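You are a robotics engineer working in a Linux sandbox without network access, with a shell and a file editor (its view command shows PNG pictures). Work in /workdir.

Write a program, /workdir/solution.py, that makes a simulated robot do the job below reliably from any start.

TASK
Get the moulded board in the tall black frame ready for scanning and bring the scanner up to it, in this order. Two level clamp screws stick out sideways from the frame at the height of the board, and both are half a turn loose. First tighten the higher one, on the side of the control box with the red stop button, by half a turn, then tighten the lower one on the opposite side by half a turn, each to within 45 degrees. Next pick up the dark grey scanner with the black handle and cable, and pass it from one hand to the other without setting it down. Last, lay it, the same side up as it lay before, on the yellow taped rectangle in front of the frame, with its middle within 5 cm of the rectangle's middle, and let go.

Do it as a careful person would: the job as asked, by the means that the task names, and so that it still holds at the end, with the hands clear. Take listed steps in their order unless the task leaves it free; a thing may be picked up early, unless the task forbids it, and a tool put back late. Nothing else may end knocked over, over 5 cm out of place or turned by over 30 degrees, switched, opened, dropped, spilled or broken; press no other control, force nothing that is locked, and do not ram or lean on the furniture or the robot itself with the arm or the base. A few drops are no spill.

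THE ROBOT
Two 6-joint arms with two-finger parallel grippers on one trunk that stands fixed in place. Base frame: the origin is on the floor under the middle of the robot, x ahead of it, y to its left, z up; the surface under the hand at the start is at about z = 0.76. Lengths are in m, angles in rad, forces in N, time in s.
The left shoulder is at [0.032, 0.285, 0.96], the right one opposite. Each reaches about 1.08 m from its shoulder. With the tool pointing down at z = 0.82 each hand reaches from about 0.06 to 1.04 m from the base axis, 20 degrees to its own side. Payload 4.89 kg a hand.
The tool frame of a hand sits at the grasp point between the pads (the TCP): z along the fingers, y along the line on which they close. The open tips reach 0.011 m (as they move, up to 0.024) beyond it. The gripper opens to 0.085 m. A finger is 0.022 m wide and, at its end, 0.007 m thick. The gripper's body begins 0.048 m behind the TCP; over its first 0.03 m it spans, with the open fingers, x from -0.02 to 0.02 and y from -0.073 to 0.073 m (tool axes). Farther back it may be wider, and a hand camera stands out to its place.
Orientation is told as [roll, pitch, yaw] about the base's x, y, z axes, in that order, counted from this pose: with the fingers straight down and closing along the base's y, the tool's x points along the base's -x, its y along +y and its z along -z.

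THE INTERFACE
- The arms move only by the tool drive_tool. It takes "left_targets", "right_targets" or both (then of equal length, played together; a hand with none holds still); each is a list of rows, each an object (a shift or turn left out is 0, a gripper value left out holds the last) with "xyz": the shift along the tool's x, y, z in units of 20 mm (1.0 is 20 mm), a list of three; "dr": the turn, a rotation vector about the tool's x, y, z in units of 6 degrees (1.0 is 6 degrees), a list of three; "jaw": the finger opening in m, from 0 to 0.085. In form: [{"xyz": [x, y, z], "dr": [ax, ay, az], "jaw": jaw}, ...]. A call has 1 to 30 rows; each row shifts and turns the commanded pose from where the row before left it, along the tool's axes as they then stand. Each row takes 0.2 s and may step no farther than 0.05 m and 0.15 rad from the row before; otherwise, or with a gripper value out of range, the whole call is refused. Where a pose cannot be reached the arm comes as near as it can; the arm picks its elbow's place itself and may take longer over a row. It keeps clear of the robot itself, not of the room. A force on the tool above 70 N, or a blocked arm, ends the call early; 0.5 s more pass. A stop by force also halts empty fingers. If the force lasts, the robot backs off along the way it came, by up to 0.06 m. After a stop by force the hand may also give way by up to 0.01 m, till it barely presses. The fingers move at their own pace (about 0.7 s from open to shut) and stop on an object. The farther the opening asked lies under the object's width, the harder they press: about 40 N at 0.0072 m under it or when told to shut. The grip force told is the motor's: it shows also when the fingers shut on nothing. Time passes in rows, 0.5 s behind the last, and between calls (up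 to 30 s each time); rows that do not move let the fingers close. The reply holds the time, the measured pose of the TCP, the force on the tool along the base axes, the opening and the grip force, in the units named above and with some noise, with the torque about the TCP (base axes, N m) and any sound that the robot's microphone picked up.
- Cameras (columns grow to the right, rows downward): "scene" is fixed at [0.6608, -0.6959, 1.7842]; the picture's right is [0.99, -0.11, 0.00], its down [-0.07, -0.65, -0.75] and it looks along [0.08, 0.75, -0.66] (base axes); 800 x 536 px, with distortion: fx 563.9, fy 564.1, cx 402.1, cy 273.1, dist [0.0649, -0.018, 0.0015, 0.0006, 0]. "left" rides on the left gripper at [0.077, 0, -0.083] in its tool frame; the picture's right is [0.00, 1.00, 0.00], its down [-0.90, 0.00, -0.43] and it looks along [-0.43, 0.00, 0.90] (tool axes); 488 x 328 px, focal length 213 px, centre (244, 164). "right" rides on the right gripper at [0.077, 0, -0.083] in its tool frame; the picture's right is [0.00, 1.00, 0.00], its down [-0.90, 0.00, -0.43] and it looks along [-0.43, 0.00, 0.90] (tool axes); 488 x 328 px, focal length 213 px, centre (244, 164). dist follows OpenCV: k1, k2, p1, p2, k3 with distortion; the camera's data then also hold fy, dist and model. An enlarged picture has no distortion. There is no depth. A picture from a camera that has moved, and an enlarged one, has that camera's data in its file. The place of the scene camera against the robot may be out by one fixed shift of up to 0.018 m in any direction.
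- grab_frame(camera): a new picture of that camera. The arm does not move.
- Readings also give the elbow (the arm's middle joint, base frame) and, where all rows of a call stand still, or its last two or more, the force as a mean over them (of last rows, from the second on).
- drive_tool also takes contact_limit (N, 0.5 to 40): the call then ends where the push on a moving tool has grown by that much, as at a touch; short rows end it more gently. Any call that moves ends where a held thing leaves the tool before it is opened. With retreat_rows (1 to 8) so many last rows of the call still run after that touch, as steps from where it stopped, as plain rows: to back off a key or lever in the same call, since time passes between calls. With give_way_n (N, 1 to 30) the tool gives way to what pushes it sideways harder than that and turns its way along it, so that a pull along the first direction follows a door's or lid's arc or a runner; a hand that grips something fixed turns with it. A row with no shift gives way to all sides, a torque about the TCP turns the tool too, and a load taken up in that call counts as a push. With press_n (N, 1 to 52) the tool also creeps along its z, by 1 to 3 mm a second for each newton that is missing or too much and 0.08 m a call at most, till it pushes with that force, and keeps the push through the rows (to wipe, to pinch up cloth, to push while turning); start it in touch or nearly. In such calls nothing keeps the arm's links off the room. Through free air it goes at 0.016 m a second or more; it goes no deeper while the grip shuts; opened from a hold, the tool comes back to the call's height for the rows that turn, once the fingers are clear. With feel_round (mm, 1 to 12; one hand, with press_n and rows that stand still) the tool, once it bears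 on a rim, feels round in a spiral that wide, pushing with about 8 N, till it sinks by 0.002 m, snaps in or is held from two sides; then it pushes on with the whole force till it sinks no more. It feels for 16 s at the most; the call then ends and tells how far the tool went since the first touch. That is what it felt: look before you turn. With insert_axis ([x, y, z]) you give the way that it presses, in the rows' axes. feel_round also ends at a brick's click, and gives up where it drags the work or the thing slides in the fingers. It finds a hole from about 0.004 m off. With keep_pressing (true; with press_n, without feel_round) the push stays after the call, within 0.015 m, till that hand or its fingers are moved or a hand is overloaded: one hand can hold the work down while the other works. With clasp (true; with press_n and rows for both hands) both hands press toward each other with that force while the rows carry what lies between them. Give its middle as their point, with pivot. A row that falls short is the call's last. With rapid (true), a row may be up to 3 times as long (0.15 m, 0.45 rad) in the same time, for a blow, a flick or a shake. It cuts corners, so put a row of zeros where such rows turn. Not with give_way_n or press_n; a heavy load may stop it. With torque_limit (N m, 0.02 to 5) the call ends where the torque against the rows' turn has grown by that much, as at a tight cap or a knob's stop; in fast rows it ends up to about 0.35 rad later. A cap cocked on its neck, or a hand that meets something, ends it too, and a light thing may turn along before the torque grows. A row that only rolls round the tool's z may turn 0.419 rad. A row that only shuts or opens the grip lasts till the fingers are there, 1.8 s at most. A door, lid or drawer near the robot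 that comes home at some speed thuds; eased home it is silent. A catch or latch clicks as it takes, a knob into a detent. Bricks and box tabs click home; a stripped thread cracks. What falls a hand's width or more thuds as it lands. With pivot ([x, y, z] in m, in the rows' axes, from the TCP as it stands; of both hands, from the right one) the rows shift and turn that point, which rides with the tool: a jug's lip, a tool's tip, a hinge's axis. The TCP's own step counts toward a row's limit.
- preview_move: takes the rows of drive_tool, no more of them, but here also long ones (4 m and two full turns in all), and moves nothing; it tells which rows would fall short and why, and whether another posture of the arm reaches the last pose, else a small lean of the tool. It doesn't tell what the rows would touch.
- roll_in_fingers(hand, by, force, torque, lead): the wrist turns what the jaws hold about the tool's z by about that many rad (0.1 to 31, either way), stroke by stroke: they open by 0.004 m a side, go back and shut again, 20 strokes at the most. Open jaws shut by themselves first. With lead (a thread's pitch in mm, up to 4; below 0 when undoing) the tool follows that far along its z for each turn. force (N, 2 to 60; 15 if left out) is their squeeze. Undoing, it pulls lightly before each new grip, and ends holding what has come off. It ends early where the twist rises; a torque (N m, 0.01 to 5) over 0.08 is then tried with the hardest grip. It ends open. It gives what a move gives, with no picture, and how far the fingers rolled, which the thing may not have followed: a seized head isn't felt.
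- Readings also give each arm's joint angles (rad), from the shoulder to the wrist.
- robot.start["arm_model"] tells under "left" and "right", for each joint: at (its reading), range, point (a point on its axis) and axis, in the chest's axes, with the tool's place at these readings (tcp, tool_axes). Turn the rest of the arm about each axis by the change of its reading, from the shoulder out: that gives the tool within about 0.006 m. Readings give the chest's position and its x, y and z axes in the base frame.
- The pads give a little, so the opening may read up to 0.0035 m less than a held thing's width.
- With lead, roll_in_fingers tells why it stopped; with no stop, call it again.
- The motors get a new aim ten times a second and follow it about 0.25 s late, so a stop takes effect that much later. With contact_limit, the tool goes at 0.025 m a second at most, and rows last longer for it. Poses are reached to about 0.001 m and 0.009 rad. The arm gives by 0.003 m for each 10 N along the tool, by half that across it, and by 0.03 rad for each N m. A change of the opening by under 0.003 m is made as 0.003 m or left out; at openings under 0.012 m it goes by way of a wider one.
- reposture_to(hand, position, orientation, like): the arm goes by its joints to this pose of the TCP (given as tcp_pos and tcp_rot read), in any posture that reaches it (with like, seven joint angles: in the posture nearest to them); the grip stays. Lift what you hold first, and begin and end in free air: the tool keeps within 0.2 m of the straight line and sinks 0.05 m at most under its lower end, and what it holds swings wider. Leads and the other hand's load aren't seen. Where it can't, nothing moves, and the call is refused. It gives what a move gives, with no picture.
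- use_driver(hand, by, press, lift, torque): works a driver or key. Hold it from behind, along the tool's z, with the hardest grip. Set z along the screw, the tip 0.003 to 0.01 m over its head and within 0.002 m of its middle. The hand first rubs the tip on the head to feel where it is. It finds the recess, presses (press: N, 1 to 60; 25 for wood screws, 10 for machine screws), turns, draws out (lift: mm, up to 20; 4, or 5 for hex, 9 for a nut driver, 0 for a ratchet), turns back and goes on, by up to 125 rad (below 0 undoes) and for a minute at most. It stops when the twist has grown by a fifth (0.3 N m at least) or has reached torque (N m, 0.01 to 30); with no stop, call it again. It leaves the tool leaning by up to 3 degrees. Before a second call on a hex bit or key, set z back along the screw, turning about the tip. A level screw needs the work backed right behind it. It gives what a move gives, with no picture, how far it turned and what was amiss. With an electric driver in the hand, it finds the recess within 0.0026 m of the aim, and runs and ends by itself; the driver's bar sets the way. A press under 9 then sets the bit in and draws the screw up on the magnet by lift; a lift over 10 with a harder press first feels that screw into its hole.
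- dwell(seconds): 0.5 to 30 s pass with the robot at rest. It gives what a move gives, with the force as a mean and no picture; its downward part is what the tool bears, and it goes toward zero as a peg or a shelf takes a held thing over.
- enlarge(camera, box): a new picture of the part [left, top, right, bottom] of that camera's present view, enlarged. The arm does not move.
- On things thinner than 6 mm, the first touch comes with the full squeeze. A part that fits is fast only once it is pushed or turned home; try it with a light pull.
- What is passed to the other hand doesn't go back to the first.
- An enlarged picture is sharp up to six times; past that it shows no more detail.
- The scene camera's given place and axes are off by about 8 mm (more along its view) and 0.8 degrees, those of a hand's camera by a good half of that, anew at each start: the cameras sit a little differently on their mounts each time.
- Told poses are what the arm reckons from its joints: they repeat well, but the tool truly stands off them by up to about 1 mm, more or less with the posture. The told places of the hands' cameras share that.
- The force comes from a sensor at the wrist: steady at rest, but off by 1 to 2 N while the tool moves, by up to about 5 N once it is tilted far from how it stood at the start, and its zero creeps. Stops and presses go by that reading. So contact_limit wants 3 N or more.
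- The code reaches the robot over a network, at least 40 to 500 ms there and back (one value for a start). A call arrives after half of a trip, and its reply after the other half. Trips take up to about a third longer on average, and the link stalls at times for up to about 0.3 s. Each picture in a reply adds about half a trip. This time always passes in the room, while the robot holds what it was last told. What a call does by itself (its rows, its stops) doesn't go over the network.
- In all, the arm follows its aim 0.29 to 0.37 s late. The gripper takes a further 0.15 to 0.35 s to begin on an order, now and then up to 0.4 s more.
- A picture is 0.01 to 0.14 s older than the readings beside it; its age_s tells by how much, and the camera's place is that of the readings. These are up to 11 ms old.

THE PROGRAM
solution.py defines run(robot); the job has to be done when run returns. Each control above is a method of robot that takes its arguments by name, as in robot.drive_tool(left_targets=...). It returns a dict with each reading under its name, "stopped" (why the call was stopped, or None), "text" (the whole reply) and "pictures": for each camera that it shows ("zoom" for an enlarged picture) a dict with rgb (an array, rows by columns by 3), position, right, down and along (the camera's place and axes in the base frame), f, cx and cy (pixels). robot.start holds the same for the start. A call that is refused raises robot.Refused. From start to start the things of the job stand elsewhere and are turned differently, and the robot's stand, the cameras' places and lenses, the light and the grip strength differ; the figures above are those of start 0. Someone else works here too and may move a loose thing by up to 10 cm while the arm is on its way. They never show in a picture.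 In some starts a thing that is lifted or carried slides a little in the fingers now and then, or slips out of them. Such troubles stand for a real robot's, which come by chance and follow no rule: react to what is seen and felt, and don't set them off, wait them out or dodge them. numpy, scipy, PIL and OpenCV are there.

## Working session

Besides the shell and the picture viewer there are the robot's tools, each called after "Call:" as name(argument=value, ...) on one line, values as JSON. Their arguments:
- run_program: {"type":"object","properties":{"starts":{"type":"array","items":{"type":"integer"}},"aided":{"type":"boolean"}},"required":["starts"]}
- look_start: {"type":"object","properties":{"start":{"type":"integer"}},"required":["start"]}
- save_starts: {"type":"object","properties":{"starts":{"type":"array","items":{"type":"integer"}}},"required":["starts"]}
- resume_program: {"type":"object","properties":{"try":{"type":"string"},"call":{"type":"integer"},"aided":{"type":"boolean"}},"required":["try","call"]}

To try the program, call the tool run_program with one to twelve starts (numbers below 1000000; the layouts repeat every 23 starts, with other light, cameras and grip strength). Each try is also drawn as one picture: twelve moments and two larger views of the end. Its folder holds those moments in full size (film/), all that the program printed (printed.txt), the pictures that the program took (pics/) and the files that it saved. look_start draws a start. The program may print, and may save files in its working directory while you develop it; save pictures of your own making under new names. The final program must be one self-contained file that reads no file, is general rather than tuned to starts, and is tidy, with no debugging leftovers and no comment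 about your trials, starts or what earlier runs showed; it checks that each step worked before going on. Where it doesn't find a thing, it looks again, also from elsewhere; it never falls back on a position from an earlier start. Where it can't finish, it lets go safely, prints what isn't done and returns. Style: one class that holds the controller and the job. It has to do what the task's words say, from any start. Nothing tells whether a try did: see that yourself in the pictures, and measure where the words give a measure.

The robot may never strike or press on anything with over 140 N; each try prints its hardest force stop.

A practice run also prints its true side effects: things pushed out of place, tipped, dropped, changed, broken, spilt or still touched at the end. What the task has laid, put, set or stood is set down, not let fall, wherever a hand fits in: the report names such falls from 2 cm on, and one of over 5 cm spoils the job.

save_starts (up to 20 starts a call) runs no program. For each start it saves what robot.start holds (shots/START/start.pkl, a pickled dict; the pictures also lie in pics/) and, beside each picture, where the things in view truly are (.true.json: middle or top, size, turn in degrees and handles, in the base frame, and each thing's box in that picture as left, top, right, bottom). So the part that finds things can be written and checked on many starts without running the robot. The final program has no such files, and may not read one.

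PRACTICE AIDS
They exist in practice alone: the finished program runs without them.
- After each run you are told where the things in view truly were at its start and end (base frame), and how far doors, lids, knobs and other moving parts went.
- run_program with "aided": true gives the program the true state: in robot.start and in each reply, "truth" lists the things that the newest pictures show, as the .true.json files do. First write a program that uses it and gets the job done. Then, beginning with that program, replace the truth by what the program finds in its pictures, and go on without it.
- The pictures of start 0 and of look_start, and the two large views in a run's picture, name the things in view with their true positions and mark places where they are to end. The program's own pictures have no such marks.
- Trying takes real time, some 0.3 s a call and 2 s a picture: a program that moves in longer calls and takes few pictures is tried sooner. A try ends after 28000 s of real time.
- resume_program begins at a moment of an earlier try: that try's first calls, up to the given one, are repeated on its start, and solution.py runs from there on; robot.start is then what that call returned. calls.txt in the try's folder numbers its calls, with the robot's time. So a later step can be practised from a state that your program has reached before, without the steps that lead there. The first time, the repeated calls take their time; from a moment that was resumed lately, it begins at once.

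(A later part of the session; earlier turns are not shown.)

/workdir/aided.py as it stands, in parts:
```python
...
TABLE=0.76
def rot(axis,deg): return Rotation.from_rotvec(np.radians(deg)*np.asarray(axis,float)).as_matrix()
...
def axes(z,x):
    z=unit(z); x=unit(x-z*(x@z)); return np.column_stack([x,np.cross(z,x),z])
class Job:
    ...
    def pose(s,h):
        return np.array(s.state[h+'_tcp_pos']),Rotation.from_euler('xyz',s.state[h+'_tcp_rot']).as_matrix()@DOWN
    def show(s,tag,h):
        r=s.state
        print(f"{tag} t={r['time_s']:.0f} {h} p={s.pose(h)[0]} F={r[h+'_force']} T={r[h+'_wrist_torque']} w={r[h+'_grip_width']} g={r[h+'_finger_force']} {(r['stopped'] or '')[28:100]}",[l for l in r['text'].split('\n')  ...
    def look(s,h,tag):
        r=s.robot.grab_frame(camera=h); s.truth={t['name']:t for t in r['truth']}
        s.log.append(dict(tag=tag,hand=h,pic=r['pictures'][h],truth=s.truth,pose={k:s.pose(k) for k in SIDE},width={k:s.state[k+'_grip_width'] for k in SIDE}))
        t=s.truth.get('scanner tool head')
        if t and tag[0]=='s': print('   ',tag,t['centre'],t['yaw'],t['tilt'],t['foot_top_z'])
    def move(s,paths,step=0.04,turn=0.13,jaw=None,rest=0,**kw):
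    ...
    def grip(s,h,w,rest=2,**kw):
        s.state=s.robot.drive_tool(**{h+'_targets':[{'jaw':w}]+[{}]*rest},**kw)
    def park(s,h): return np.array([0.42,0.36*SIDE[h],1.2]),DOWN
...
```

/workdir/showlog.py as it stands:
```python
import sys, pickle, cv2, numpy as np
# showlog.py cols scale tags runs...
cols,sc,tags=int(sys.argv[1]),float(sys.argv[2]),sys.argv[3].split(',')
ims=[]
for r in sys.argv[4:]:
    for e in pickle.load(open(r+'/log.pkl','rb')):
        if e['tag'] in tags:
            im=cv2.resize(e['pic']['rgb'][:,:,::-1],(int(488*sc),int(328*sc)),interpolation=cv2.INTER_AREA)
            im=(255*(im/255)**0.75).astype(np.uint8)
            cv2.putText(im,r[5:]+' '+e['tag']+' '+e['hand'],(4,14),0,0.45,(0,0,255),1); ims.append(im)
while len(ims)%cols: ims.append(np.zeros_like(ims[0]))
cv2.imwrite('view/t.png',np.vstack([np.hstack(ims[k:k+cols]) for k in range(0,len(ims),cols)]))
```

View /workdir/view/t.png

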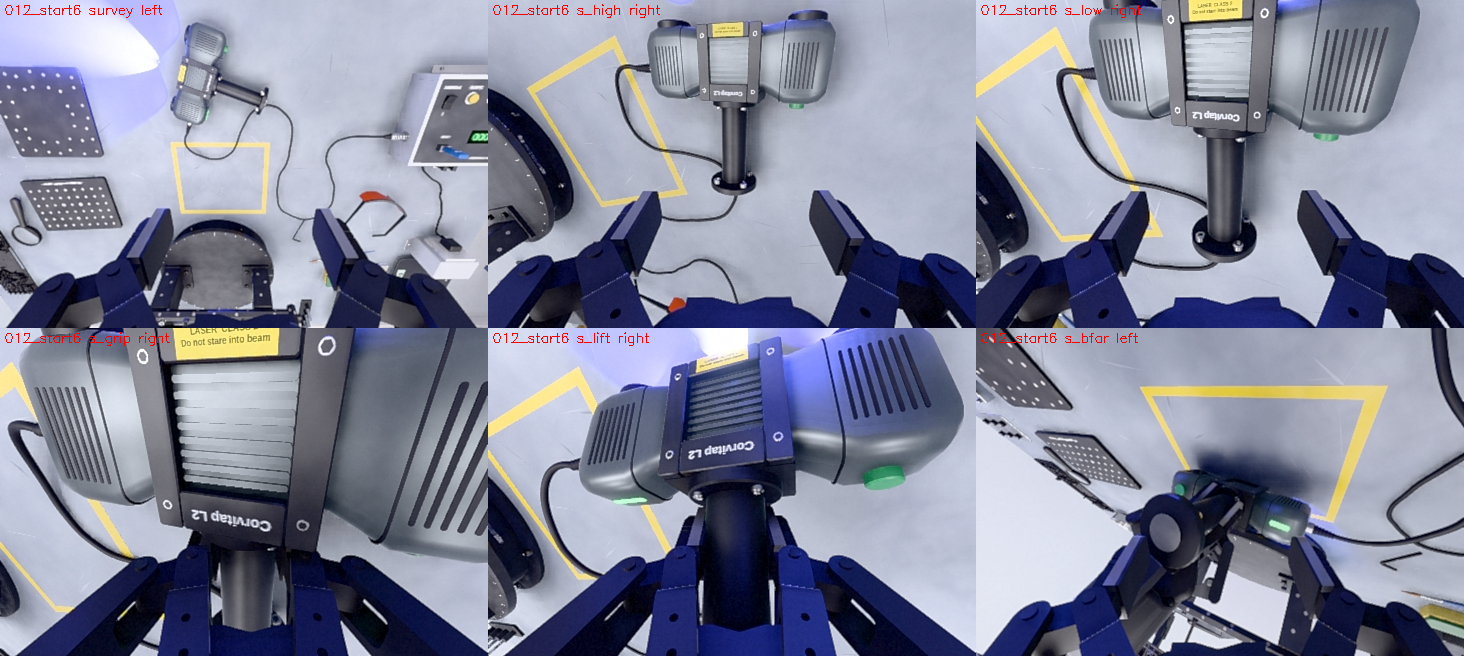

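```bash
cd /workdir; sed -n '1,/def screws/p' aided.py | head -n -1 > core.py; cat > e9.py <<'E'
    def scanner(s):
        t=s.truth['scanner tool head']; R=rot(Z,t['yaw'])
        return np.r_[(np.array(t['centre'])+R@[0.014,0,0])[:2],TABLE+0.03],t['yaw']
    def hold(s,o,yaw,v,tilt,roll,d,cam):
        R=rot(Z,yaw)@rot(Y,roll)@rot(X,tilt)@axes(-Z,Y*cam)
        return o+rot(Z,yaw)@[0,v,0]+R[:,2]*(d-0.023),R
def run(robot):
    s=Job(robot); h='left'
    s.truth={t['name']:t for t in robot.start['truth']}
    s.move({'right':s.park('right')})
    for name,v,tilt,d,up,w in (('push',-0.02,0,0.012,0,0.048),('H0',0.001,0,0.027,0.06,0.048),('c1',-0.018,46,0.029,0.06,0.048),('c2',-0.04,35,0.026,0.06,0.048),('flange',-0.092,0,0.03,0.19,0.08)):
        o,yaw=s.scanner()
        p,R=s.hold(o,yaw,v,tilt,0,d,-1); off=rot(Z,yaw)@[0,-0.008 if name=='H0' else 0,0]
        s.move({h:(p+off+0.12*Z,R)},jaw=w,rest=1)
        s.move({h:(p+off+0.05*Z,R)},rest=1); print(name)
        s.move({h:[(p+off,R),(p,R)]},contact_limit=8,rest=2); s.show('at',h)
        s.grip(h,0); s.show('grip',h)
        p,R=s.pose(h)
        if name=='push':
            for k in range(10):
                s.state=robot.drive_tool(left_targets=[{'xyz':[0,0,0.1]},{},{},{}]); print(s.pose(h)[0][2],s.state['left_force'])
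        else:
            sh=rot(Z,yaw)@[0,0.1 if name=='flange' else 0,0]
            s.move({h:[(p+up*0.7*Z+sh*.5,R),(p+up*Z+sh,R)]},step=0.008,rest=5); s.show('lift',h); s.look('scene','s')
            s.state=robot.dwell(seconds=8); s.look(h,'s')
            s.move({h:[(p+up*0.7*Z+sh*.5,R),(p+0.004*Z,R)]},step=0.008,rest=2,contact_limit=20)
        s.grip(h,w)
        s.move({h:[(p+off+0.005*Z,R),(p+off+0.12*Z,R)]}); s.look(h,'s_after')
    pickle.dump(s.log,open('log.pkl','wb'))
E
cat core.py e9.py > solution.py
```

```text
(no output)
```

Call:
run_program(starts=[6], aided=true)

```text
start 6: the program ran to its end; ended at 151 s after 67 calls; force stops 1, the hardest at 78 N; side effects: tool head is still touched; picture: runs/013_start6/film.png
truly, at the start (base frame, m): upper clamp screw middle [1.066, 0.232, 1.168], turned to 180.0 degrees (shut 0.0, open 720.0); lower clamp screw middle [1.065, -0.24, 1.121], turned to 180.0 degrees (shut 0.0, open 720.0); scanner tool head middle [0.554, 0.031, 0.792], turned 161.0 degrees; taped scan spot top [0.795, 0.02, 0.76], turned -90.0 degrees
truly, at the end (base frame, m): upper clamp screw middle [1.066, 0.232, 1.168], turned to 180.0 degrees (shut 0.0, open 720.0); lower clamp screw middle [1.065, -0.24, 1.121], turned to 180.0 degrees (shut 0.0, open 720.0); scanner tool head middle [0.568, 0.044, 0.861], turned 158.0 degrees; taped scan spot top [0.795, 0.02, 0.76], turned -90.0 degrees; scan button middle [0.488, 0.078, 0.845], slid to -0.0 (shut 0.0, open 0.003); scanner lead middle [0.742, 0.21, 0.784]
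truly, parts that move: upper clamp screw turns from 0 (shut) to 720 (open) degrees: 180 at the start, 180 to 180 on the way, 180 at the end; lower clamp screw turns from 0 (shut) to 720 (open) degrees: 180 at the start, 180 to 180 on the way, 180 at the end; scan button slides from 0 (shut) to 3 (open) mm: -0 at the start, -0 to -0 on the way, -0 at the end; power switch turns from -13 (shut) to 13 (open) degrees: 13 at the start, 13 to 13 on the way, 13 at the end
push
at t=11 left p=[0.5475 0.0543 0.8012] F=[-0.3, -0.3, 0.1] T=[0.04, -0.04, 0.02] w=0.0484 g=0.0  
grip t=13 left p=[0.5468 0.0547 0.8012] F=[-0.7, -0.9, 0.2] T=[0.06, -0.24, -0.03] w=0.0316 g=20.9  
0.8006 [-3.3, 0.2, 3.3]
0.8006 [-2.6, 1.2, 8.3]
0.8006 [-3.7, 1.5, 11.9]
0.7996 [-4.9, 2.3, 14.8]
0.7975 [-4.9, 1.8, 15.3]
0.7958 [-5.0, 1.2, 15.0]
0.7935 [-4.1, -1.2, 14.7]
0.7912 [-3.8, 1.5, 14.2]
0.7897 [-3.5, -1.1, 14.8]
0.7878 [-3.7, -0.8, 14.2]
    s_after [0.555, 0.03, 0.792] 161.0 0 [0.76, 0.824]
H0
at t=39 left p=[0.5414 0.0339 0.7866] F=[1.0, 2.4, 0.2] T=[0.02, 0.04, -0.05] w=0.048 g=0.1  
grip t=41 left p=[0.5407 0.0331 0.787 ] F=[0.2, -0.4, -0.5] T=[-0.14, -0.14, 0.04] w=0.0316 g=20.9  
lift t=44 left p=[0.5413 0.0328 0.8465] F=[-0.5, -0.3, -0.5] T=[0.03, -0.06, -0.01] w=0.0 g=16.3 ): the held thing left the tool; the commanded pose is now the measured  
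    s [0.556, 0.028, 0.794] 159.0 1 [0.76, 0.827]
    s [0.556, 0.028, 0.794] 159.0 1 [0.76, 0.827]
    s_after [0.556, 0.028, 0.793] 159.0 1 [0.76, 0.826]
c1
at t=66 left p=[0.548  0.0457 0.7855] F=[-1.9, 0.2, 2.4] T=[0.2, -0.28, 0.16] w=0.0484 g=0.1  
grip t=68 left p=[0.5478 0.0457 0.7855] F=[-2.7, 0.2, 2.0] T=[0.17, -0.2, 0.33] w=0.0316 g=21.0  
lift t=72 left p=[0.5481 0.0467 0.8455] F=[-1.2, 0.5, -8.8] T=[0.62, -0.35, 0.08] w=0.0316 g=20.7  
    s [0.557, 0.028, 0.851] 159.0 4 [0.811, 0.892]
    s [0.557, 0.028, 0.851] 159.0 4 [0.811, 0.892]
    s_after [0.557, 0.028, 0.794] 159.0 1 [0.76, 0.828]
c2
at t=95 left p=[0.5578 0.0686 0.7875] F=[-1.5, 0.7, 1.3] T=[-0.01, -0.2, 0.11] w=0.048 g=0.1  
grip t=97 left p=[0.5573 0.0685 0.7878] F=[-2.2, 0.1, 1.7] T=[0.21, -0.05, 0.12] w=0.0316 g=20.9  
lift t=100 left p=[0.5577 0.0689 0.847 ] F=[-1.0, 0.8, -9.5] T=[0.68, -0.4, 0.06] w=0.0316 g=20.7  
    s [0.56, 0.032, 0.843] 159.0 8 [0.796, 0.889]
    s [0.56, 0.032, 0.842] 159.0 9 [0.795, 0.889]
    s_after [0.56, 0.034, 0.794] 159.0 1 [0.76, 0.829]
flange
at t=124 left p=[0.5802 0.1251 0.7831] F=[-0.8, 0.0, -0.2] T=[0.0, -0.11, -0.01] w=0.0804 g=0.0  
grip t=126 left p=[0.58   0.1253 0.783 ] F=[-1.0, 0.4, 0.2] T=[-0.08, -0.19, -0.11] w=0.0632 g=20.1  
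lift t=135 left p=[0.5447 0.0315 0.973 ] F=[-0.2, 0.0, -11.1] T=[0.05, 0.0, -0.03] w=0.0632 g=21.0  
    s [0.555, 0.017, 0.892] 158.0 86 [0.789, 0.995]
    s [0.555, 0.017, 0.892] 158.0 86 [0.789, 0.995]
    s_after [0.568, 0.044, 0.861] 158.0 85 [0.758, 0.963]
```

```bash
cd /workdir; head -18 runs/013_start6/printed.txt | cut -c1-200; python3 showlog.py 4 1 s runs/013_start6
```

```text
push
at t=11 left p=[0.5475 0.0543 0.8012] F=[-0.3, -0.3, 0.1] T=[0.04, -0.04, 0.02] w=0.0484 g=0.0  
grip t=13 left p=[0.5468 0.0547 0.8012] F=[-0.7, -0.9, 0.2] T=[0.06, -0.24, -0.03] w=0.0316 g=20.9  
0.8006 [-3.3, 0.2, 3.3]
0.8006 [-2.6, 1.2, 8.3]
0.8006 [-3.7, 1.5, 11.9]
0.7996 [-4.9, 2.3, 14.8]
0.7975 [-4.9, 1.8, 15.3]
0.7958 [-5.0, 1.2, 15.0]
0.7935 [-4.1, -1.2, 14.7]
0.7912 [-3.8, 1.5, 14.2]
0.7897 [-3.5, -1.1, 14.8]
0.7878 [-3.7, -0.8, 14.2]
    s_after [0.555, 0.03, 0.792] 161.0 0 [0.76, 0.824]
H0
at t=39 left p=[0.5414 0.0339 0.7866] F=[1.0, 2.4, 0.2] T=[0.02, 0.04, -0.05] w=0.048 g=0.1  
grip t=41 left p=[0.5407 0.0331 0.787 ] F=[0.2, -0.4, -0.5] T=[-0.14, -0.14, 0.04] w=0.0316 g=20.9  
lift t=44 left p=[0.5413 0.0328 0.8465] F=[-0.5, -0.3, -0.5] T=[0.03, -0.06, -0.01] w=0.0 g=16.3 ): the held thing left the tool; the commanded pose is now the measured  
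```

View /workdir/view/t.png

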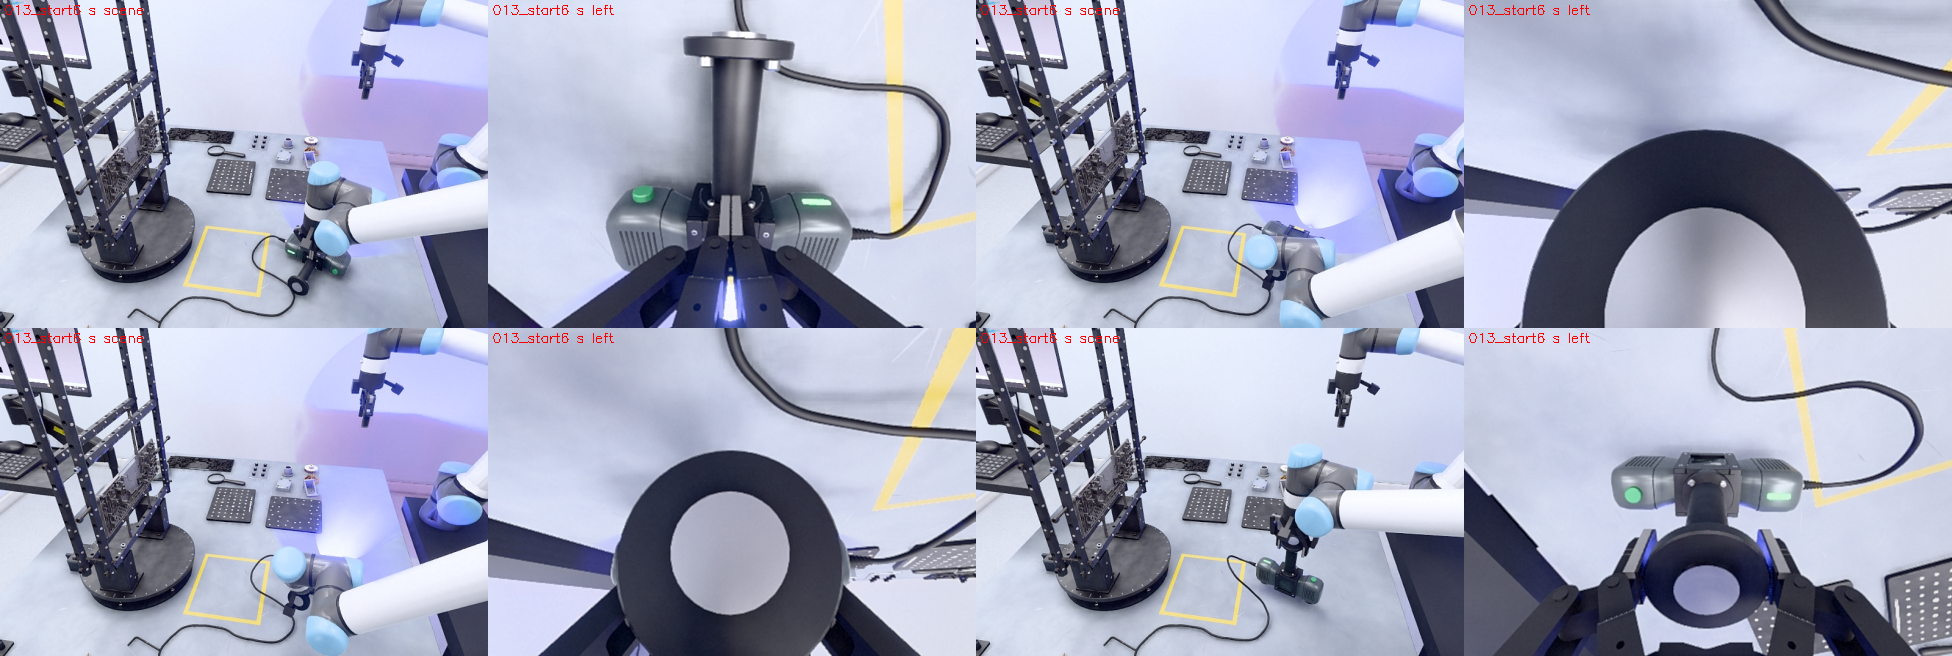

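```bash
cd /workdir; ls; ls runs; cat core.py; cat aided.py | sed -n '/^class Full/,$p' | head -300
```

```text
aided.py
base.py
core.py
e1.py
e2.py
e3.py
e4.py
e5.py
e6.py
e7.py
e8.py
e9.py
kin.py
pics
runs
shots
showlog.py
solution.py
start0
tile.py
view
vis.py
003_start2
003_start8
004_start2
005_start2
006_start2
007_start4
008_start0
009_start1
009_start3
009_start5
009_start6
009_start7
009_start9
010_start2
011_start8
012_start6
013_start6
import numpy as np, cv2, pickle
from scipy.spatial.transform import Rotation
np.set_printoptions(precision=4, suppress=True, linewidth=200)
X,Y,Z=np.eye(3)
DOWN=np.diag([-1.,1,-1]); SIDE={'left':1,'right':-1}; OTHER={'left':'right','right':'left'}
TABLE=0.76
def rot(axis,deg): return Rotation.from_rotvec(np.radians(deg)*np.asarray(axis,float)).as_matrix()
def rotvec(R): return Rotation.from_matrix(R).as_rotvec()
def unit(v): return np.asarray(v,float)/np.linalg.norm(v)
def axes(z,x):
    z=unit(z); x=unit(x-z*(x@z)); return np.column_stack([x,np.cross(z,x),z])
class Job:
    def __init__(s,robot):
        s.robot=robot; s.state=robot.start; s.log=[]
    def pose(s,h):
        return np.array(s.state[h+'_tcp_pos']),Rotation.from_euler('xyz',s.state[h+'_tcp_rot']).as_matrix()@DOWN
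    def show(s,tag,h):
        r=s.state
        print(f"{tag} t={r['time_s']:.0f} {h} p={s.pose(h)[0]} F={r[h+'_force']} T={r[h+'_wrist_torque']} w={r[h+'_grip_width']} g={r[h+'_finger_force']} {(r['stopped'] or '')[28:100]}",[l for l in r['text'].split('\n') if 'sound' in l or 'heard' in l] or '')
    def look(s,h,tag):
        r=s.robot.grab_frame(camera=h); s.truth={t['name']:t for t in r['truth']}
        s.log.append(dict(tag=tag,hand=h,pic=r['pictures'][h],truth=s.truth,pose={k:s.pose(k) for k in SIDE},width={k:s.state[k+'_grip_width'] for k in SIDE}))
        t=s.truth.get('scanner tool head')
        if t and tag[0]=='s': print('   ',tag,t['centre'],t['yaw'],t['tilt'],t['foot_top_z'])
    def move(s,paths,step=0.04,turn=0.13,jaw=None,rest=0,**kw):
        paths={h:(p if isinstance(p,list) else [p]) for h,p in paths.items()}
        rows={h:[] for h in paths}
        for h,path in paths.items():
            c,C=s.pose(h)
            for p,R in path:
                w=rotvec(C.T@R); n=max(1,int(np.ceil(max(np.linalg.norm(p-c)/step,np.linalg.norm(w)/turn))))
                rows[h]+=[{'xyz':((C@Rotation.from_rotvec(w*i/n).as_matrix()).T@(p-c)/n/0.02).tolist(),'dr':(w/n/np.radians(6)).tolist()} for i in range(n)]
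                c,C=p,R
            if jaw is not None: rows[h][0]['jaw']=jaw
        n=max(map(len,rows.values()))+rest
        for h in rows: rows[h]+=[{}]*(n-len(rows[h]))
        for k in range(0,n,30):
            s.state=s.robot.drive_tool(**{h+'_targets':r[k:k+30] for h,r in rows.items()},**kw)
            if s.state['stopped']: return False
        return True
    def grip(s,h,w,rest=2,**kw):
        s.state=s.robot.drive_tool(**{h+'_targets':[{'jaw':w}]+[{}]*rest},**kw)
    def park(s,h): return np.array([0.42,0.36*SIDE[h],1.2]),DOWN
```

```bash
cd /workdir; cat vis.py; cat kin.py; cat showlog.py; cat tile.py; wc -l *.py
```

```text
import numpy as np, cv2, json
def load(path):
    p=json.load(open(path.replace('.png','.json')))
    p={k:(np.array(v) if isinstance(v,list) else v) for k,v in p.items()}
    p['rgb']=cv2.imread(path)[:,:,::-1].copy(); return p
def project(p,X):
    d=np.asarray(X,float)-p['position']
    z=d@p['along']; x=d@p['right']/z; y=d@p['down']/z
    if 'dist' in p:
        k1,k2,p1,p2,k3=p['dist']; r=x*x+y*y; g=1+r*(k1+r*(k2+r*k3))
        x,y=x*g+2*p1*x*y+p2*(r+2*x*x),y*g+p1*(r+2*y*y)+2*p2*x*y
    return np.stack([p['cx']+p['f']*x,p['cy']+p.get('fy',p['f'])*y],-1)
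def rect(p,O,U,V,us,vs):
    X=O+us[None,:,None]*U+vs[:,None,None]*V
    uv=project(p,X).astype(np.float32)-0.5
    return cv2.remap(p['rgb'],uv[...,0],uv[...,1],cv2.INTER_CUBIC)
import numpy as np, pickle
from scipy.spatial.transform import Rotation as Rot
np.set_printoptions(precision=4, suppress=True, linewidth=200)
R0=np.diag([-1.,1,-1])
def rv(v): return Rot.from_rotvec(v).as_matrix()
def frame(z,x):
    z=np.array(z,float); z/=np.linalg.norm(z); x=np.array(x,float); x-=z*(x@z); x/=np.linalg.norm(x)
    return np.column_stack([x,np.cross(z,x),z])
class Arm:
    def __init__(s,start,hand):
        m=start['arm_model'][hand]; k=[0,1,3,4,5,6]
        c=np.array(start['chest position'])
        s.q0=np.array(m['at'])[k]; s.rng=np.array(m['range'])[k]
        s.pt=np.array(m['point'])[k]+c; s.ax=np.array(m['axis'])[k]; s.ax/=np.linalg.norm(s.ax,axis=1)[:,None]
        s.tcp=np.array(m['tcp'])+c; s.R=np.array(m['tool_axes']).T
    def fk(s,q):
        R=np.eye(3); t=np.zeros(3); P=[];A=[]
        Rs=Rot.from_rotvec(s.ax*(q-s.q0)[:,None]).as_matrix()
        for i in range(6):
            P.append(R@s.pt[i]+t); A.append(R@s.ax[i])
            t=t+R@(s.pt[i]-Rs[i]@s.pt[i]); R=R@Rs[i]
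        return R@s.tcp+t,R@s.R,np.array(P),np.array(A)
    def ik(s,p,R,q=None,n=60):
        q=s.q0.copy() if q is None else q.copy()
        for _ in range(n):
            p1,R1,P,A=s.fk(q)
            e=np.r_[p-p1,0.3*Rot.from_matrix(R@R1.T).as_rotvec()]
            if np.linalg.norm(e)<1e-4: break
            J=np.vstack([np.cross(A,p1-P).T,0.3*A.T])
            d=J.T@np.linalg.solve(J@J.T+1e-5*np.eye(6),e)
            d*=min(1,0.3/np.abs(d).max())
            q=np.clip(q+d,s.rng[:,0],s.rng[:,1])
        return q,np.linalg.norm(e)
import sys, pickle, cv2, numpy as np
# showlog.py cols scale tags runs...
cols,sc,tags=int(sys.argv[1]),float(sys.argv[2]),sys.argv[3].split(',')
ims=[]
for r in sys.argv[4:]:
    for e in pickle.load(open(r+'/log.pkl','rb')):
        if e['tag'] in tags:
            im=cv2.resize(e['pic']['rgb'][:,:,::-1],(int(488*sc),int(328*sc)),interpolation=cv2.INTER_AREA)
            im=(255*(im/255)**0.75).astype(np.uint8)
            cv2.putText(im,r[5:]+' '+e['tag']+' '+e['hand'],(4,14),0,0.45,(0,0,255),1); ims.append(im)
while len(ims)%cols: ims.append(np.zeros_like(ims[0]))
cv2.imwrite('view/t.png',np.vstack([np.hstack(ims[k:k+cols]) for k in range(0,len(ims),cols)]))
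import sys, cv2, numpy as np
# tile.py out cols scale files...
out,cols,sc=sys.argv[1],int(sys.argv[2]),float(sys.argv[3])
ims=[cv2.imread(f) for f in sys.argv[4:]]
h=int(max(i.shape[0] for i in ims)*sc); w=int(max(i.shape[1] for i in ims)*sc)
ims=[cv2.resize(i,(w,h),interpolation=cv2.INTER_AREA if sc<1 else cv2.INTER_CUBIC) for i in ims]
for i,f in zip(ims,sys.argv[4:]): cv2.putText(i,f.replace('runs/','').replace('pics/','').replace('.png','')[-30:],(4,14),0,0.45,(0,0,255),1)
while len(ims)%cols: ims.append(np.zeros_like(ims[0]))
cv2.imwrite(out,np.vstack([np.hstack(ims[k:k+cols]) for k in range(0,len(ims),cols)]))
  124 aided.py
   56 base.py
   43 core.py
   34 e1.py
   18 e2.py
   18 e3.py
   24 e4.py
   26 e5.py
    4 e6.py
   27 e7.py
   15 e8.py
   29 e9.py
   33 kin.py
   12 showlog.py
   72 solution.py
    9 tile.py
   16 vis.py
  560 total
```

View /workdir/start0/pics/000_scene.png

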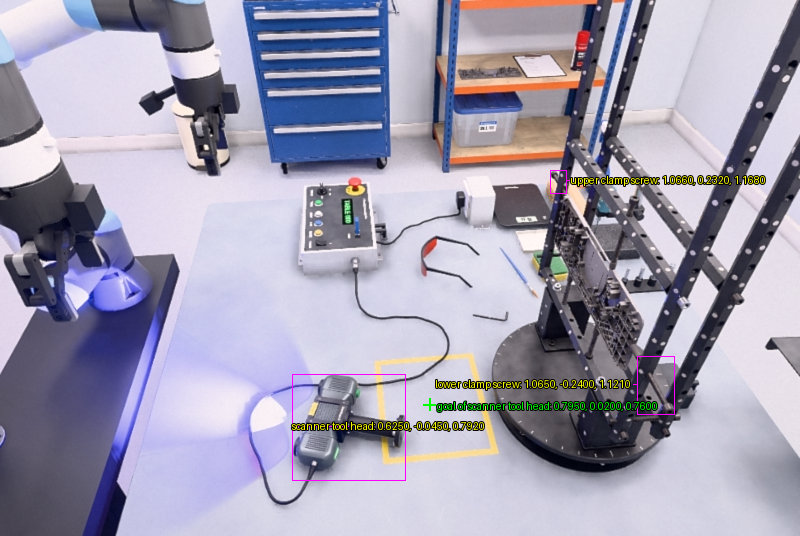

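```bash
cd /workdir; sed -n '44,130p' aided.py; echo ------; cat e9.py; echo; cat runs/013_start6/printed.txt | tail -50
```

```text
    def screws(s,turn):
        T={t['name']:t for t in s.robot.start['truth']}
        fw=rot(Y,25)@axes(X,-Z)
        for z in (1.25,1.15):
            s.move({h:(np.array([0.62,0.19*SIDE[h],z]),fw) for h in SIDE},rest=1)
            for h in SIDE: s.look(h,'far')
        s.move({h:(np.array([0.62,0.28*SIDE[h],1.17]),rot(Y,10)@axes(X,Y*SIDE[h])) for h in SIDE})
        for h,name in (('left','upper clamp screw'),('right','lower clamp screw')):
            H=np.array(T[name]['handles'][0]); out=Y*SIDE[h]
            def at(deg,back=0.006,inw=0):
                R=rot(Y,deg)@axes(X,out); return H-R[:,2]*back-out*inw,R
            for deg,back,inw in ((12,0.12,0.12),(-15,0.07,0.06),(20,0.07,0.06)):
                s.move({h:at(deg,back,inw)},rest=1); s.look(h,'near')
            if turn:
                H=H+[0.004*SIDE[h],0.002,0.003]
                a0,a1=(32,-13) if h=='left' else (-13,32)
                s.move({h:at(a0,0.05)},jaw=0.035,rest=1)
                s.move({h:at(a0)},rest=2,contact_limit=8); s.show('in',h)
                for k in range(4):
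                    s.grip(h,0,rest=3,give_way_n=3); s.show('grip',h)
                    p,R=s.pose(h); H=p+R[:,2]*0.006
                    s.move({h:at(a1)},turn=0.05,rest=3,give_way_n=3); s.show('turn',h)
                    p,R1=s.pose(h); H=p+R1[:,2]*0.006
                    s.look(h,'x'); print(np.degrees(rotvec(R1@R.T)),s.truth[name]['now'],s.truth.get('target frame',{}).get('now'),H)
                    s.grip(h,0.035,rest=0)
                    s.move({h:at(a0)},rest=1)
                s.move({h:at(a0,0.06)})
            s.move({h:[at(10,0.3),s.park(h)]})
    def scanner(s):
        t=s.truth['scanner tool head']; R=rot(Z,t['yaw'])
        return np.r_[(np.array(t['centre'])+R@[0.014,0,0])[:2],TABLE+0.03],t['yaw']
    def hold(s,o,yaw,v,tilt,roll,d,cam):
        R=rot(Z,yaw)@rot(Y,roll)@rot(X,tilt)@axes(-Z,Y*cam)
        return o+rot(Z,yaw)@[0,v,0]+R[:,2]*(d-0.023),R
    def job(s):
        s.screws(TURN)
        goal=np.array([t for t in s.robot.start['truth'] if t['name'].startswith('taped')][0]['top'])
        s.move({'left':(np.array([0.58,0.08,1.2]),DOWN)},jaw=0.085,rest=1); s.look('left','survey')
        o,yaw=s.scanner(); yaw=(yaw+90)%360-90
        a='left' if yaw<90 else 'right'; b=OTHER[a]; sg=SIDE[a]
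        yh=90-sg*165
        if a=='right': s.move({'left':s.park('left')})
        A=lambda o,yaw,v=0.001: s.hold(o,yaw,v,0,-17*sg,0.019,1)
        p,R=A(o,yaw,-0.012)
        s.move({a:[((p+s.pose(a)[0])/2+0.08*Z,rot(Z,(yaw-90)/2)@DOWN),(p-R[:,2]*0.17,R)]},jaw=0.085,rest=1); s.look(a,'s_high')
        o,y=s.scanner(); yaw+=(y-yaw+180)%360-180
        p,R=A(o,yaw,-0.012)
        s.move({a:(p-R[:,2]*0.07,R)},rest=1); s.look(a,'s_low')
        o,y=s.scanner(); yaw+=(y-yaw+180)%360-180
        p,R=A(o,yaw,-0.012)
        s.move({a:(p-R[:,2]*0.06,R)},jaw=0.048,rest=2); s.show('pre',a)
        s.move({a:(p,R)},contact_limit=8); s.show('down',a)
        s.move({a:A(o,yaw,0.002)},step=0.002,contact_limit=6,rest=2); s.show('seat',a)
        s.grip(a,0); s.show('grip',a); s.look(a,'s_grip')
        up=0.06*Z
        p,R=s.pose(a)
        s.move({a:(p+up,R)},step=0.01,rest=3); s.show('lift',a); s.look(a,'s_lift')
        g=goal+0.03*Z-rot(Z,yh)@[-0.007,0.02,0]
        mid=np.array([min(o[0],goal[0]-0.09),o[1],o[2]])
        s.move({a:[A(mid+up,yaw),A((mid+g-0.05*X)/2+up,(yaw+yh)/2),A(g-0.05*X+up,yh),A(g+up,yh)]},step=0.02,turn=0.1,rest=3); s.show('carry',a); s.look(a,'s_carry')
        p,R=s.hold(g+up,yh,-0.042,35,23*sg,0.019,-1)
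        n=rot(Z,yh)@rot(Y,23*sg)@Z
        s.move({b:[(p-R[:,2]*0.2,R),(p-R[:,2]*0.1,R)]},jaw=0.085,rest=1); s.look(b,'s_bfar')
        s.move({b:(p-R[:,2]*0.04+n*0.012,R)},jaw=0.05,rest=2); s.show('bpre',b); s.look(b,'s_bnear')
        s.move({b:[(p+n*0.012,R),(p,R)]},contact_limit=5,rest=2); s.show('bin',b); s.show('',a)
        s.grip(b,0,rest=3); s.show('bgrip',b); s.show('',a); s.look(b,'s_both'); s.look('scene','x')
        s.grip(a,0.05,rest=3); s.show('aopen',b); s.show('',a)
        p,R=s.pose(a)
        s.move({a:(p-R[:,2]*0.07,R)},step=0.015,rest=3); s.show('aout',b); s.look(a,'s_aout'); s.look(b,'s_b')
        p,R=s.pose(b)
        s.move({b:(p-up-0.005*Z,R)},contact_limit=12,rest=3); s.show('lay',b); s.look(b,'s_lay')
        s.grip(b,0.048); s.show('open',b)
        p,R=s.pose(b); pa,Ra=s.pose(a)
        s.move({b:[(p+n*0.012,R),(p+n*0.012-R[:,2]*0.1,R)],a:(pa-Ra[:,2]*0.12,Ra)},step=0.015,rest=1); s.look(a,'s_end')
        s.move({b:s.park(b)})
        print(s.truth.get('scanner lead'))
TURN=True
def run(robot):
    j=Job(robot)
    try: j.job()
    finally: pickle.dump(j.log,open('log.pkl','wb'))
------
    def scanner(s):
        t=s.truth['scanner tool head']; R=rot(Z,t['yaw'])
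        return np.r_[(np.array(t['centre'])+R@[0.014,0,0])[:2],TABLE+0.03],t['yaw']
    def hold(s,o,yaw,v,tilt,roll,d,cam):
        R=rot(Z,yaw)@rot(Y,roll)@rot(X,tilt)@axes(-Z,Y*cam)
        return o+rot(Z,yaw)@[0,v,0]+R[:,2]*(d-0.023),R
def run(robot):
    s=Job(robot); h='left'
    s.truth={t['name']:t for t in robot.start['truth']}
    s.move({'right':s.park('right')})
    for name,v,tilt,d,up,w in (('push',-0.02,0,0.012,0,0.048),('H0',0.001,0,0.027,0.06,0.048),('c1',-0.018,46,0.029,0.06,0.048),('c2',-0.04,35,0.026,0.06,0.048),('flange',-0.092,0,0.03,0.19,0.08)):
        o,yaw=s.scanner()
        p,R=s.hold(o,yaw,v,tilt,0,d,-1); off=rot(Z,yaw)@[0,-0.008 if name=='H0' else 0,0]
        s.move({h:(p+off+0.12*Z,R)},jaw=w,rest=1)
        s.move({h:(p+off+0.05*Z,R)},rest=1); print(name)
        s.move({h:[(p+off,R),(p,R)]},contact_limit=8,rest=2); s.show('at',h)
        s.grip(h,0); s.show('grip',h)
        p,R=s.pose(h)
        if name=='push':
            for k in range(10):
                s.state=robot.drive_tool(left_targets=[{'xyz':[0,0,0.1]},{},{},{}]); print(s.pose(h)[0][2],s.state['left_force'])
        else:
            sh=rot(Z,yaw)@[0,0.1 if name=='flange' else 0,0]
            s.move({h:[(p+up*0.7*Z+sh*.5,R),(p+up*Z+sh,R)]},step=0.008,rest=5); s.show('lift',h); s.look('scene','s')
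            s.state=robot.dwell(seconds=8); s.look(h,'s')
            s.move({h:[(p+up*0.7*Z+sh*.5,R),(p+0.004*Z,R)]},step=0.008,rest=2,contact_limit=20)
        s.grip(h,w)
        s.move({h:[(p+off+0.005*Z,R),(p+off+0.12*Z,R)]}); s.look(h,'s_after')
    pickle.dump(s.log,open('log.pkl','wb'))

push
at t=11 left p=[0.5475 0.0543 0.8012] F=[-0.3, -0.3, 0.1] T=[0.04, -0.04, 0.02] w=0.0484 g=0.0  
grip t=13 left p=[0.5468 0.0547 0.8012] F=[-0.7, -0.9, 0.2] T=[0.06, -0.24, -0.03] w=0.0316 g=20.9  
0.8006 [-3.3, 0.2, 3.3]
0.8006 [-2.6, 1.2, 8.3]
0.8006 [-3.7, 1.5, 11.9]
0.7996 [-4.9, 2.3, 14.8]
0.7975 [-4.9, 1.8, 15.3]
0.7958 [-5.0, 1.2, 15.0]
0.7935 [-4.1, -1.2, 14.7]
0.7912 [-3.8, 1.5, 14.2]
0.7897 [-3.5, -1.1, 14.8]
0.7878 [-3.7, -0.8, 14.2]
    s_after [0.555, 0.03, 0.792] 161.0 0 [0.76, 0.824]
H0
at t=39 left p=[0.5414 0.0339 0.7866] F=[1.0, 2.4, 0.2] T=[0.02, 0.04, -0.05] w=0.048 g=0.1  
grip t=41 left p=[0.5407 0.0331 0.787 ] F=[0.2, -0.4, -0.5] T=[-0.14, -0.14, 0.04] w=0.0316 g=20.9  
lift t=44 left p=[0.5413 0.0328 0.8465] F=[-0.5, -0.3, -0.5] T=[0.03, -0.06, -0.01] w=0.0 g=16.3 ): the held thing left the tool; the commanded pose is now the measured  
    s [0.556, 0.028, 0.794] 159.0 1 [0.76, 0.827]
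    s [0.556, 0.028, 0.794] 159.0 1 [0.76, 0.827]
    s_after [0.556, 0.028, 0.793] 159.0 1 [0.76, 0.826]
c1
at t=66 left p=[0.548  0.0457 0.7855] F=[-1.9, 0.2, 2.4] T=[0.2, -0.28, 0.16] w=0.0484 g=0.1  
grip t=68 left p=[0.5478 0.0457 0.7855] F=[-2.7, 0.2, 2.0] T=[0.17, -0.2, 0.33] w=0.0316 g=21.0  
lift t=72 left p=[0.5481 0.0467 0.8455] F=[-1.2, 0.5, -8.8] T=[0.62, -0.35, 0.08] w=0.0316 g=20.7  
    s [0.557, 0.028, 0.851] 159.0 4 [0.811, 0.892]
    s [0.557, 0.028, 0.851] 159.0 4 [0.811, 0.892]
    s_after [0.557, 0.028, 0.794] 159.0 1 [0.76, 0.828]
c2
at t=95 left p=[0.5578 0.0686 0.7875] F=[-1.5, 0.7, 1.3] T=[-0.01, -0.2, 0.11] w=0.048 g=0.1  
grip t=97 left p=[0.5573 0.0685 0.7878] F=[-2.2, 0.1, 1.7] T=[0.21, -0.05, 0.12] w=0.0316 g=20.9  
lift t=100 left p=[0.5577 0.0689 0.847 ] F=[-1.0, 0.8, -9.5] T=[0.68, -0.4, 0.06] w=0.0316 g=20.7  
    s [0.56, 0.032, 0.843] 159.0 8 [0.796, 0.889]
    s [0.56, 0.032, 0.842] 159.0 9 [0.795, 0.889]
    s_after [0.56, 0.034, 0.794] 159.0 1 [0.76, 0.829]
flange
at t=124 left p=[0.5802 0.1251 0.7831] F=[-0.8, 0.0, -0.2] T=[0.0, -0.11, -0.01] w=0.0804 g=0.0  
grip t=126 left p=[0.58   0.1253 0.783 ] F=[-1.0, 0.4, 0.2] T=[-0.08, -0.19, -0.11] w=0.0632 g=20.1  
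lift t=135 left p=[0.5447 0.0315 0.973 ] F=[-0.2, 0.0, -11.1] T=[0.05, 0.0, -0.03] w=0.0632 g=21.0  
    s [0.555, 0.017, 0.892] 158.0 86 [0.789, 0.995]
    s [0.555, 0.017, 0.892] 158.0 86 [0.789, 0.995]
    s_after [0.568, 0.044, 0.861] 158.0 85 [0.758, 0.963]
```

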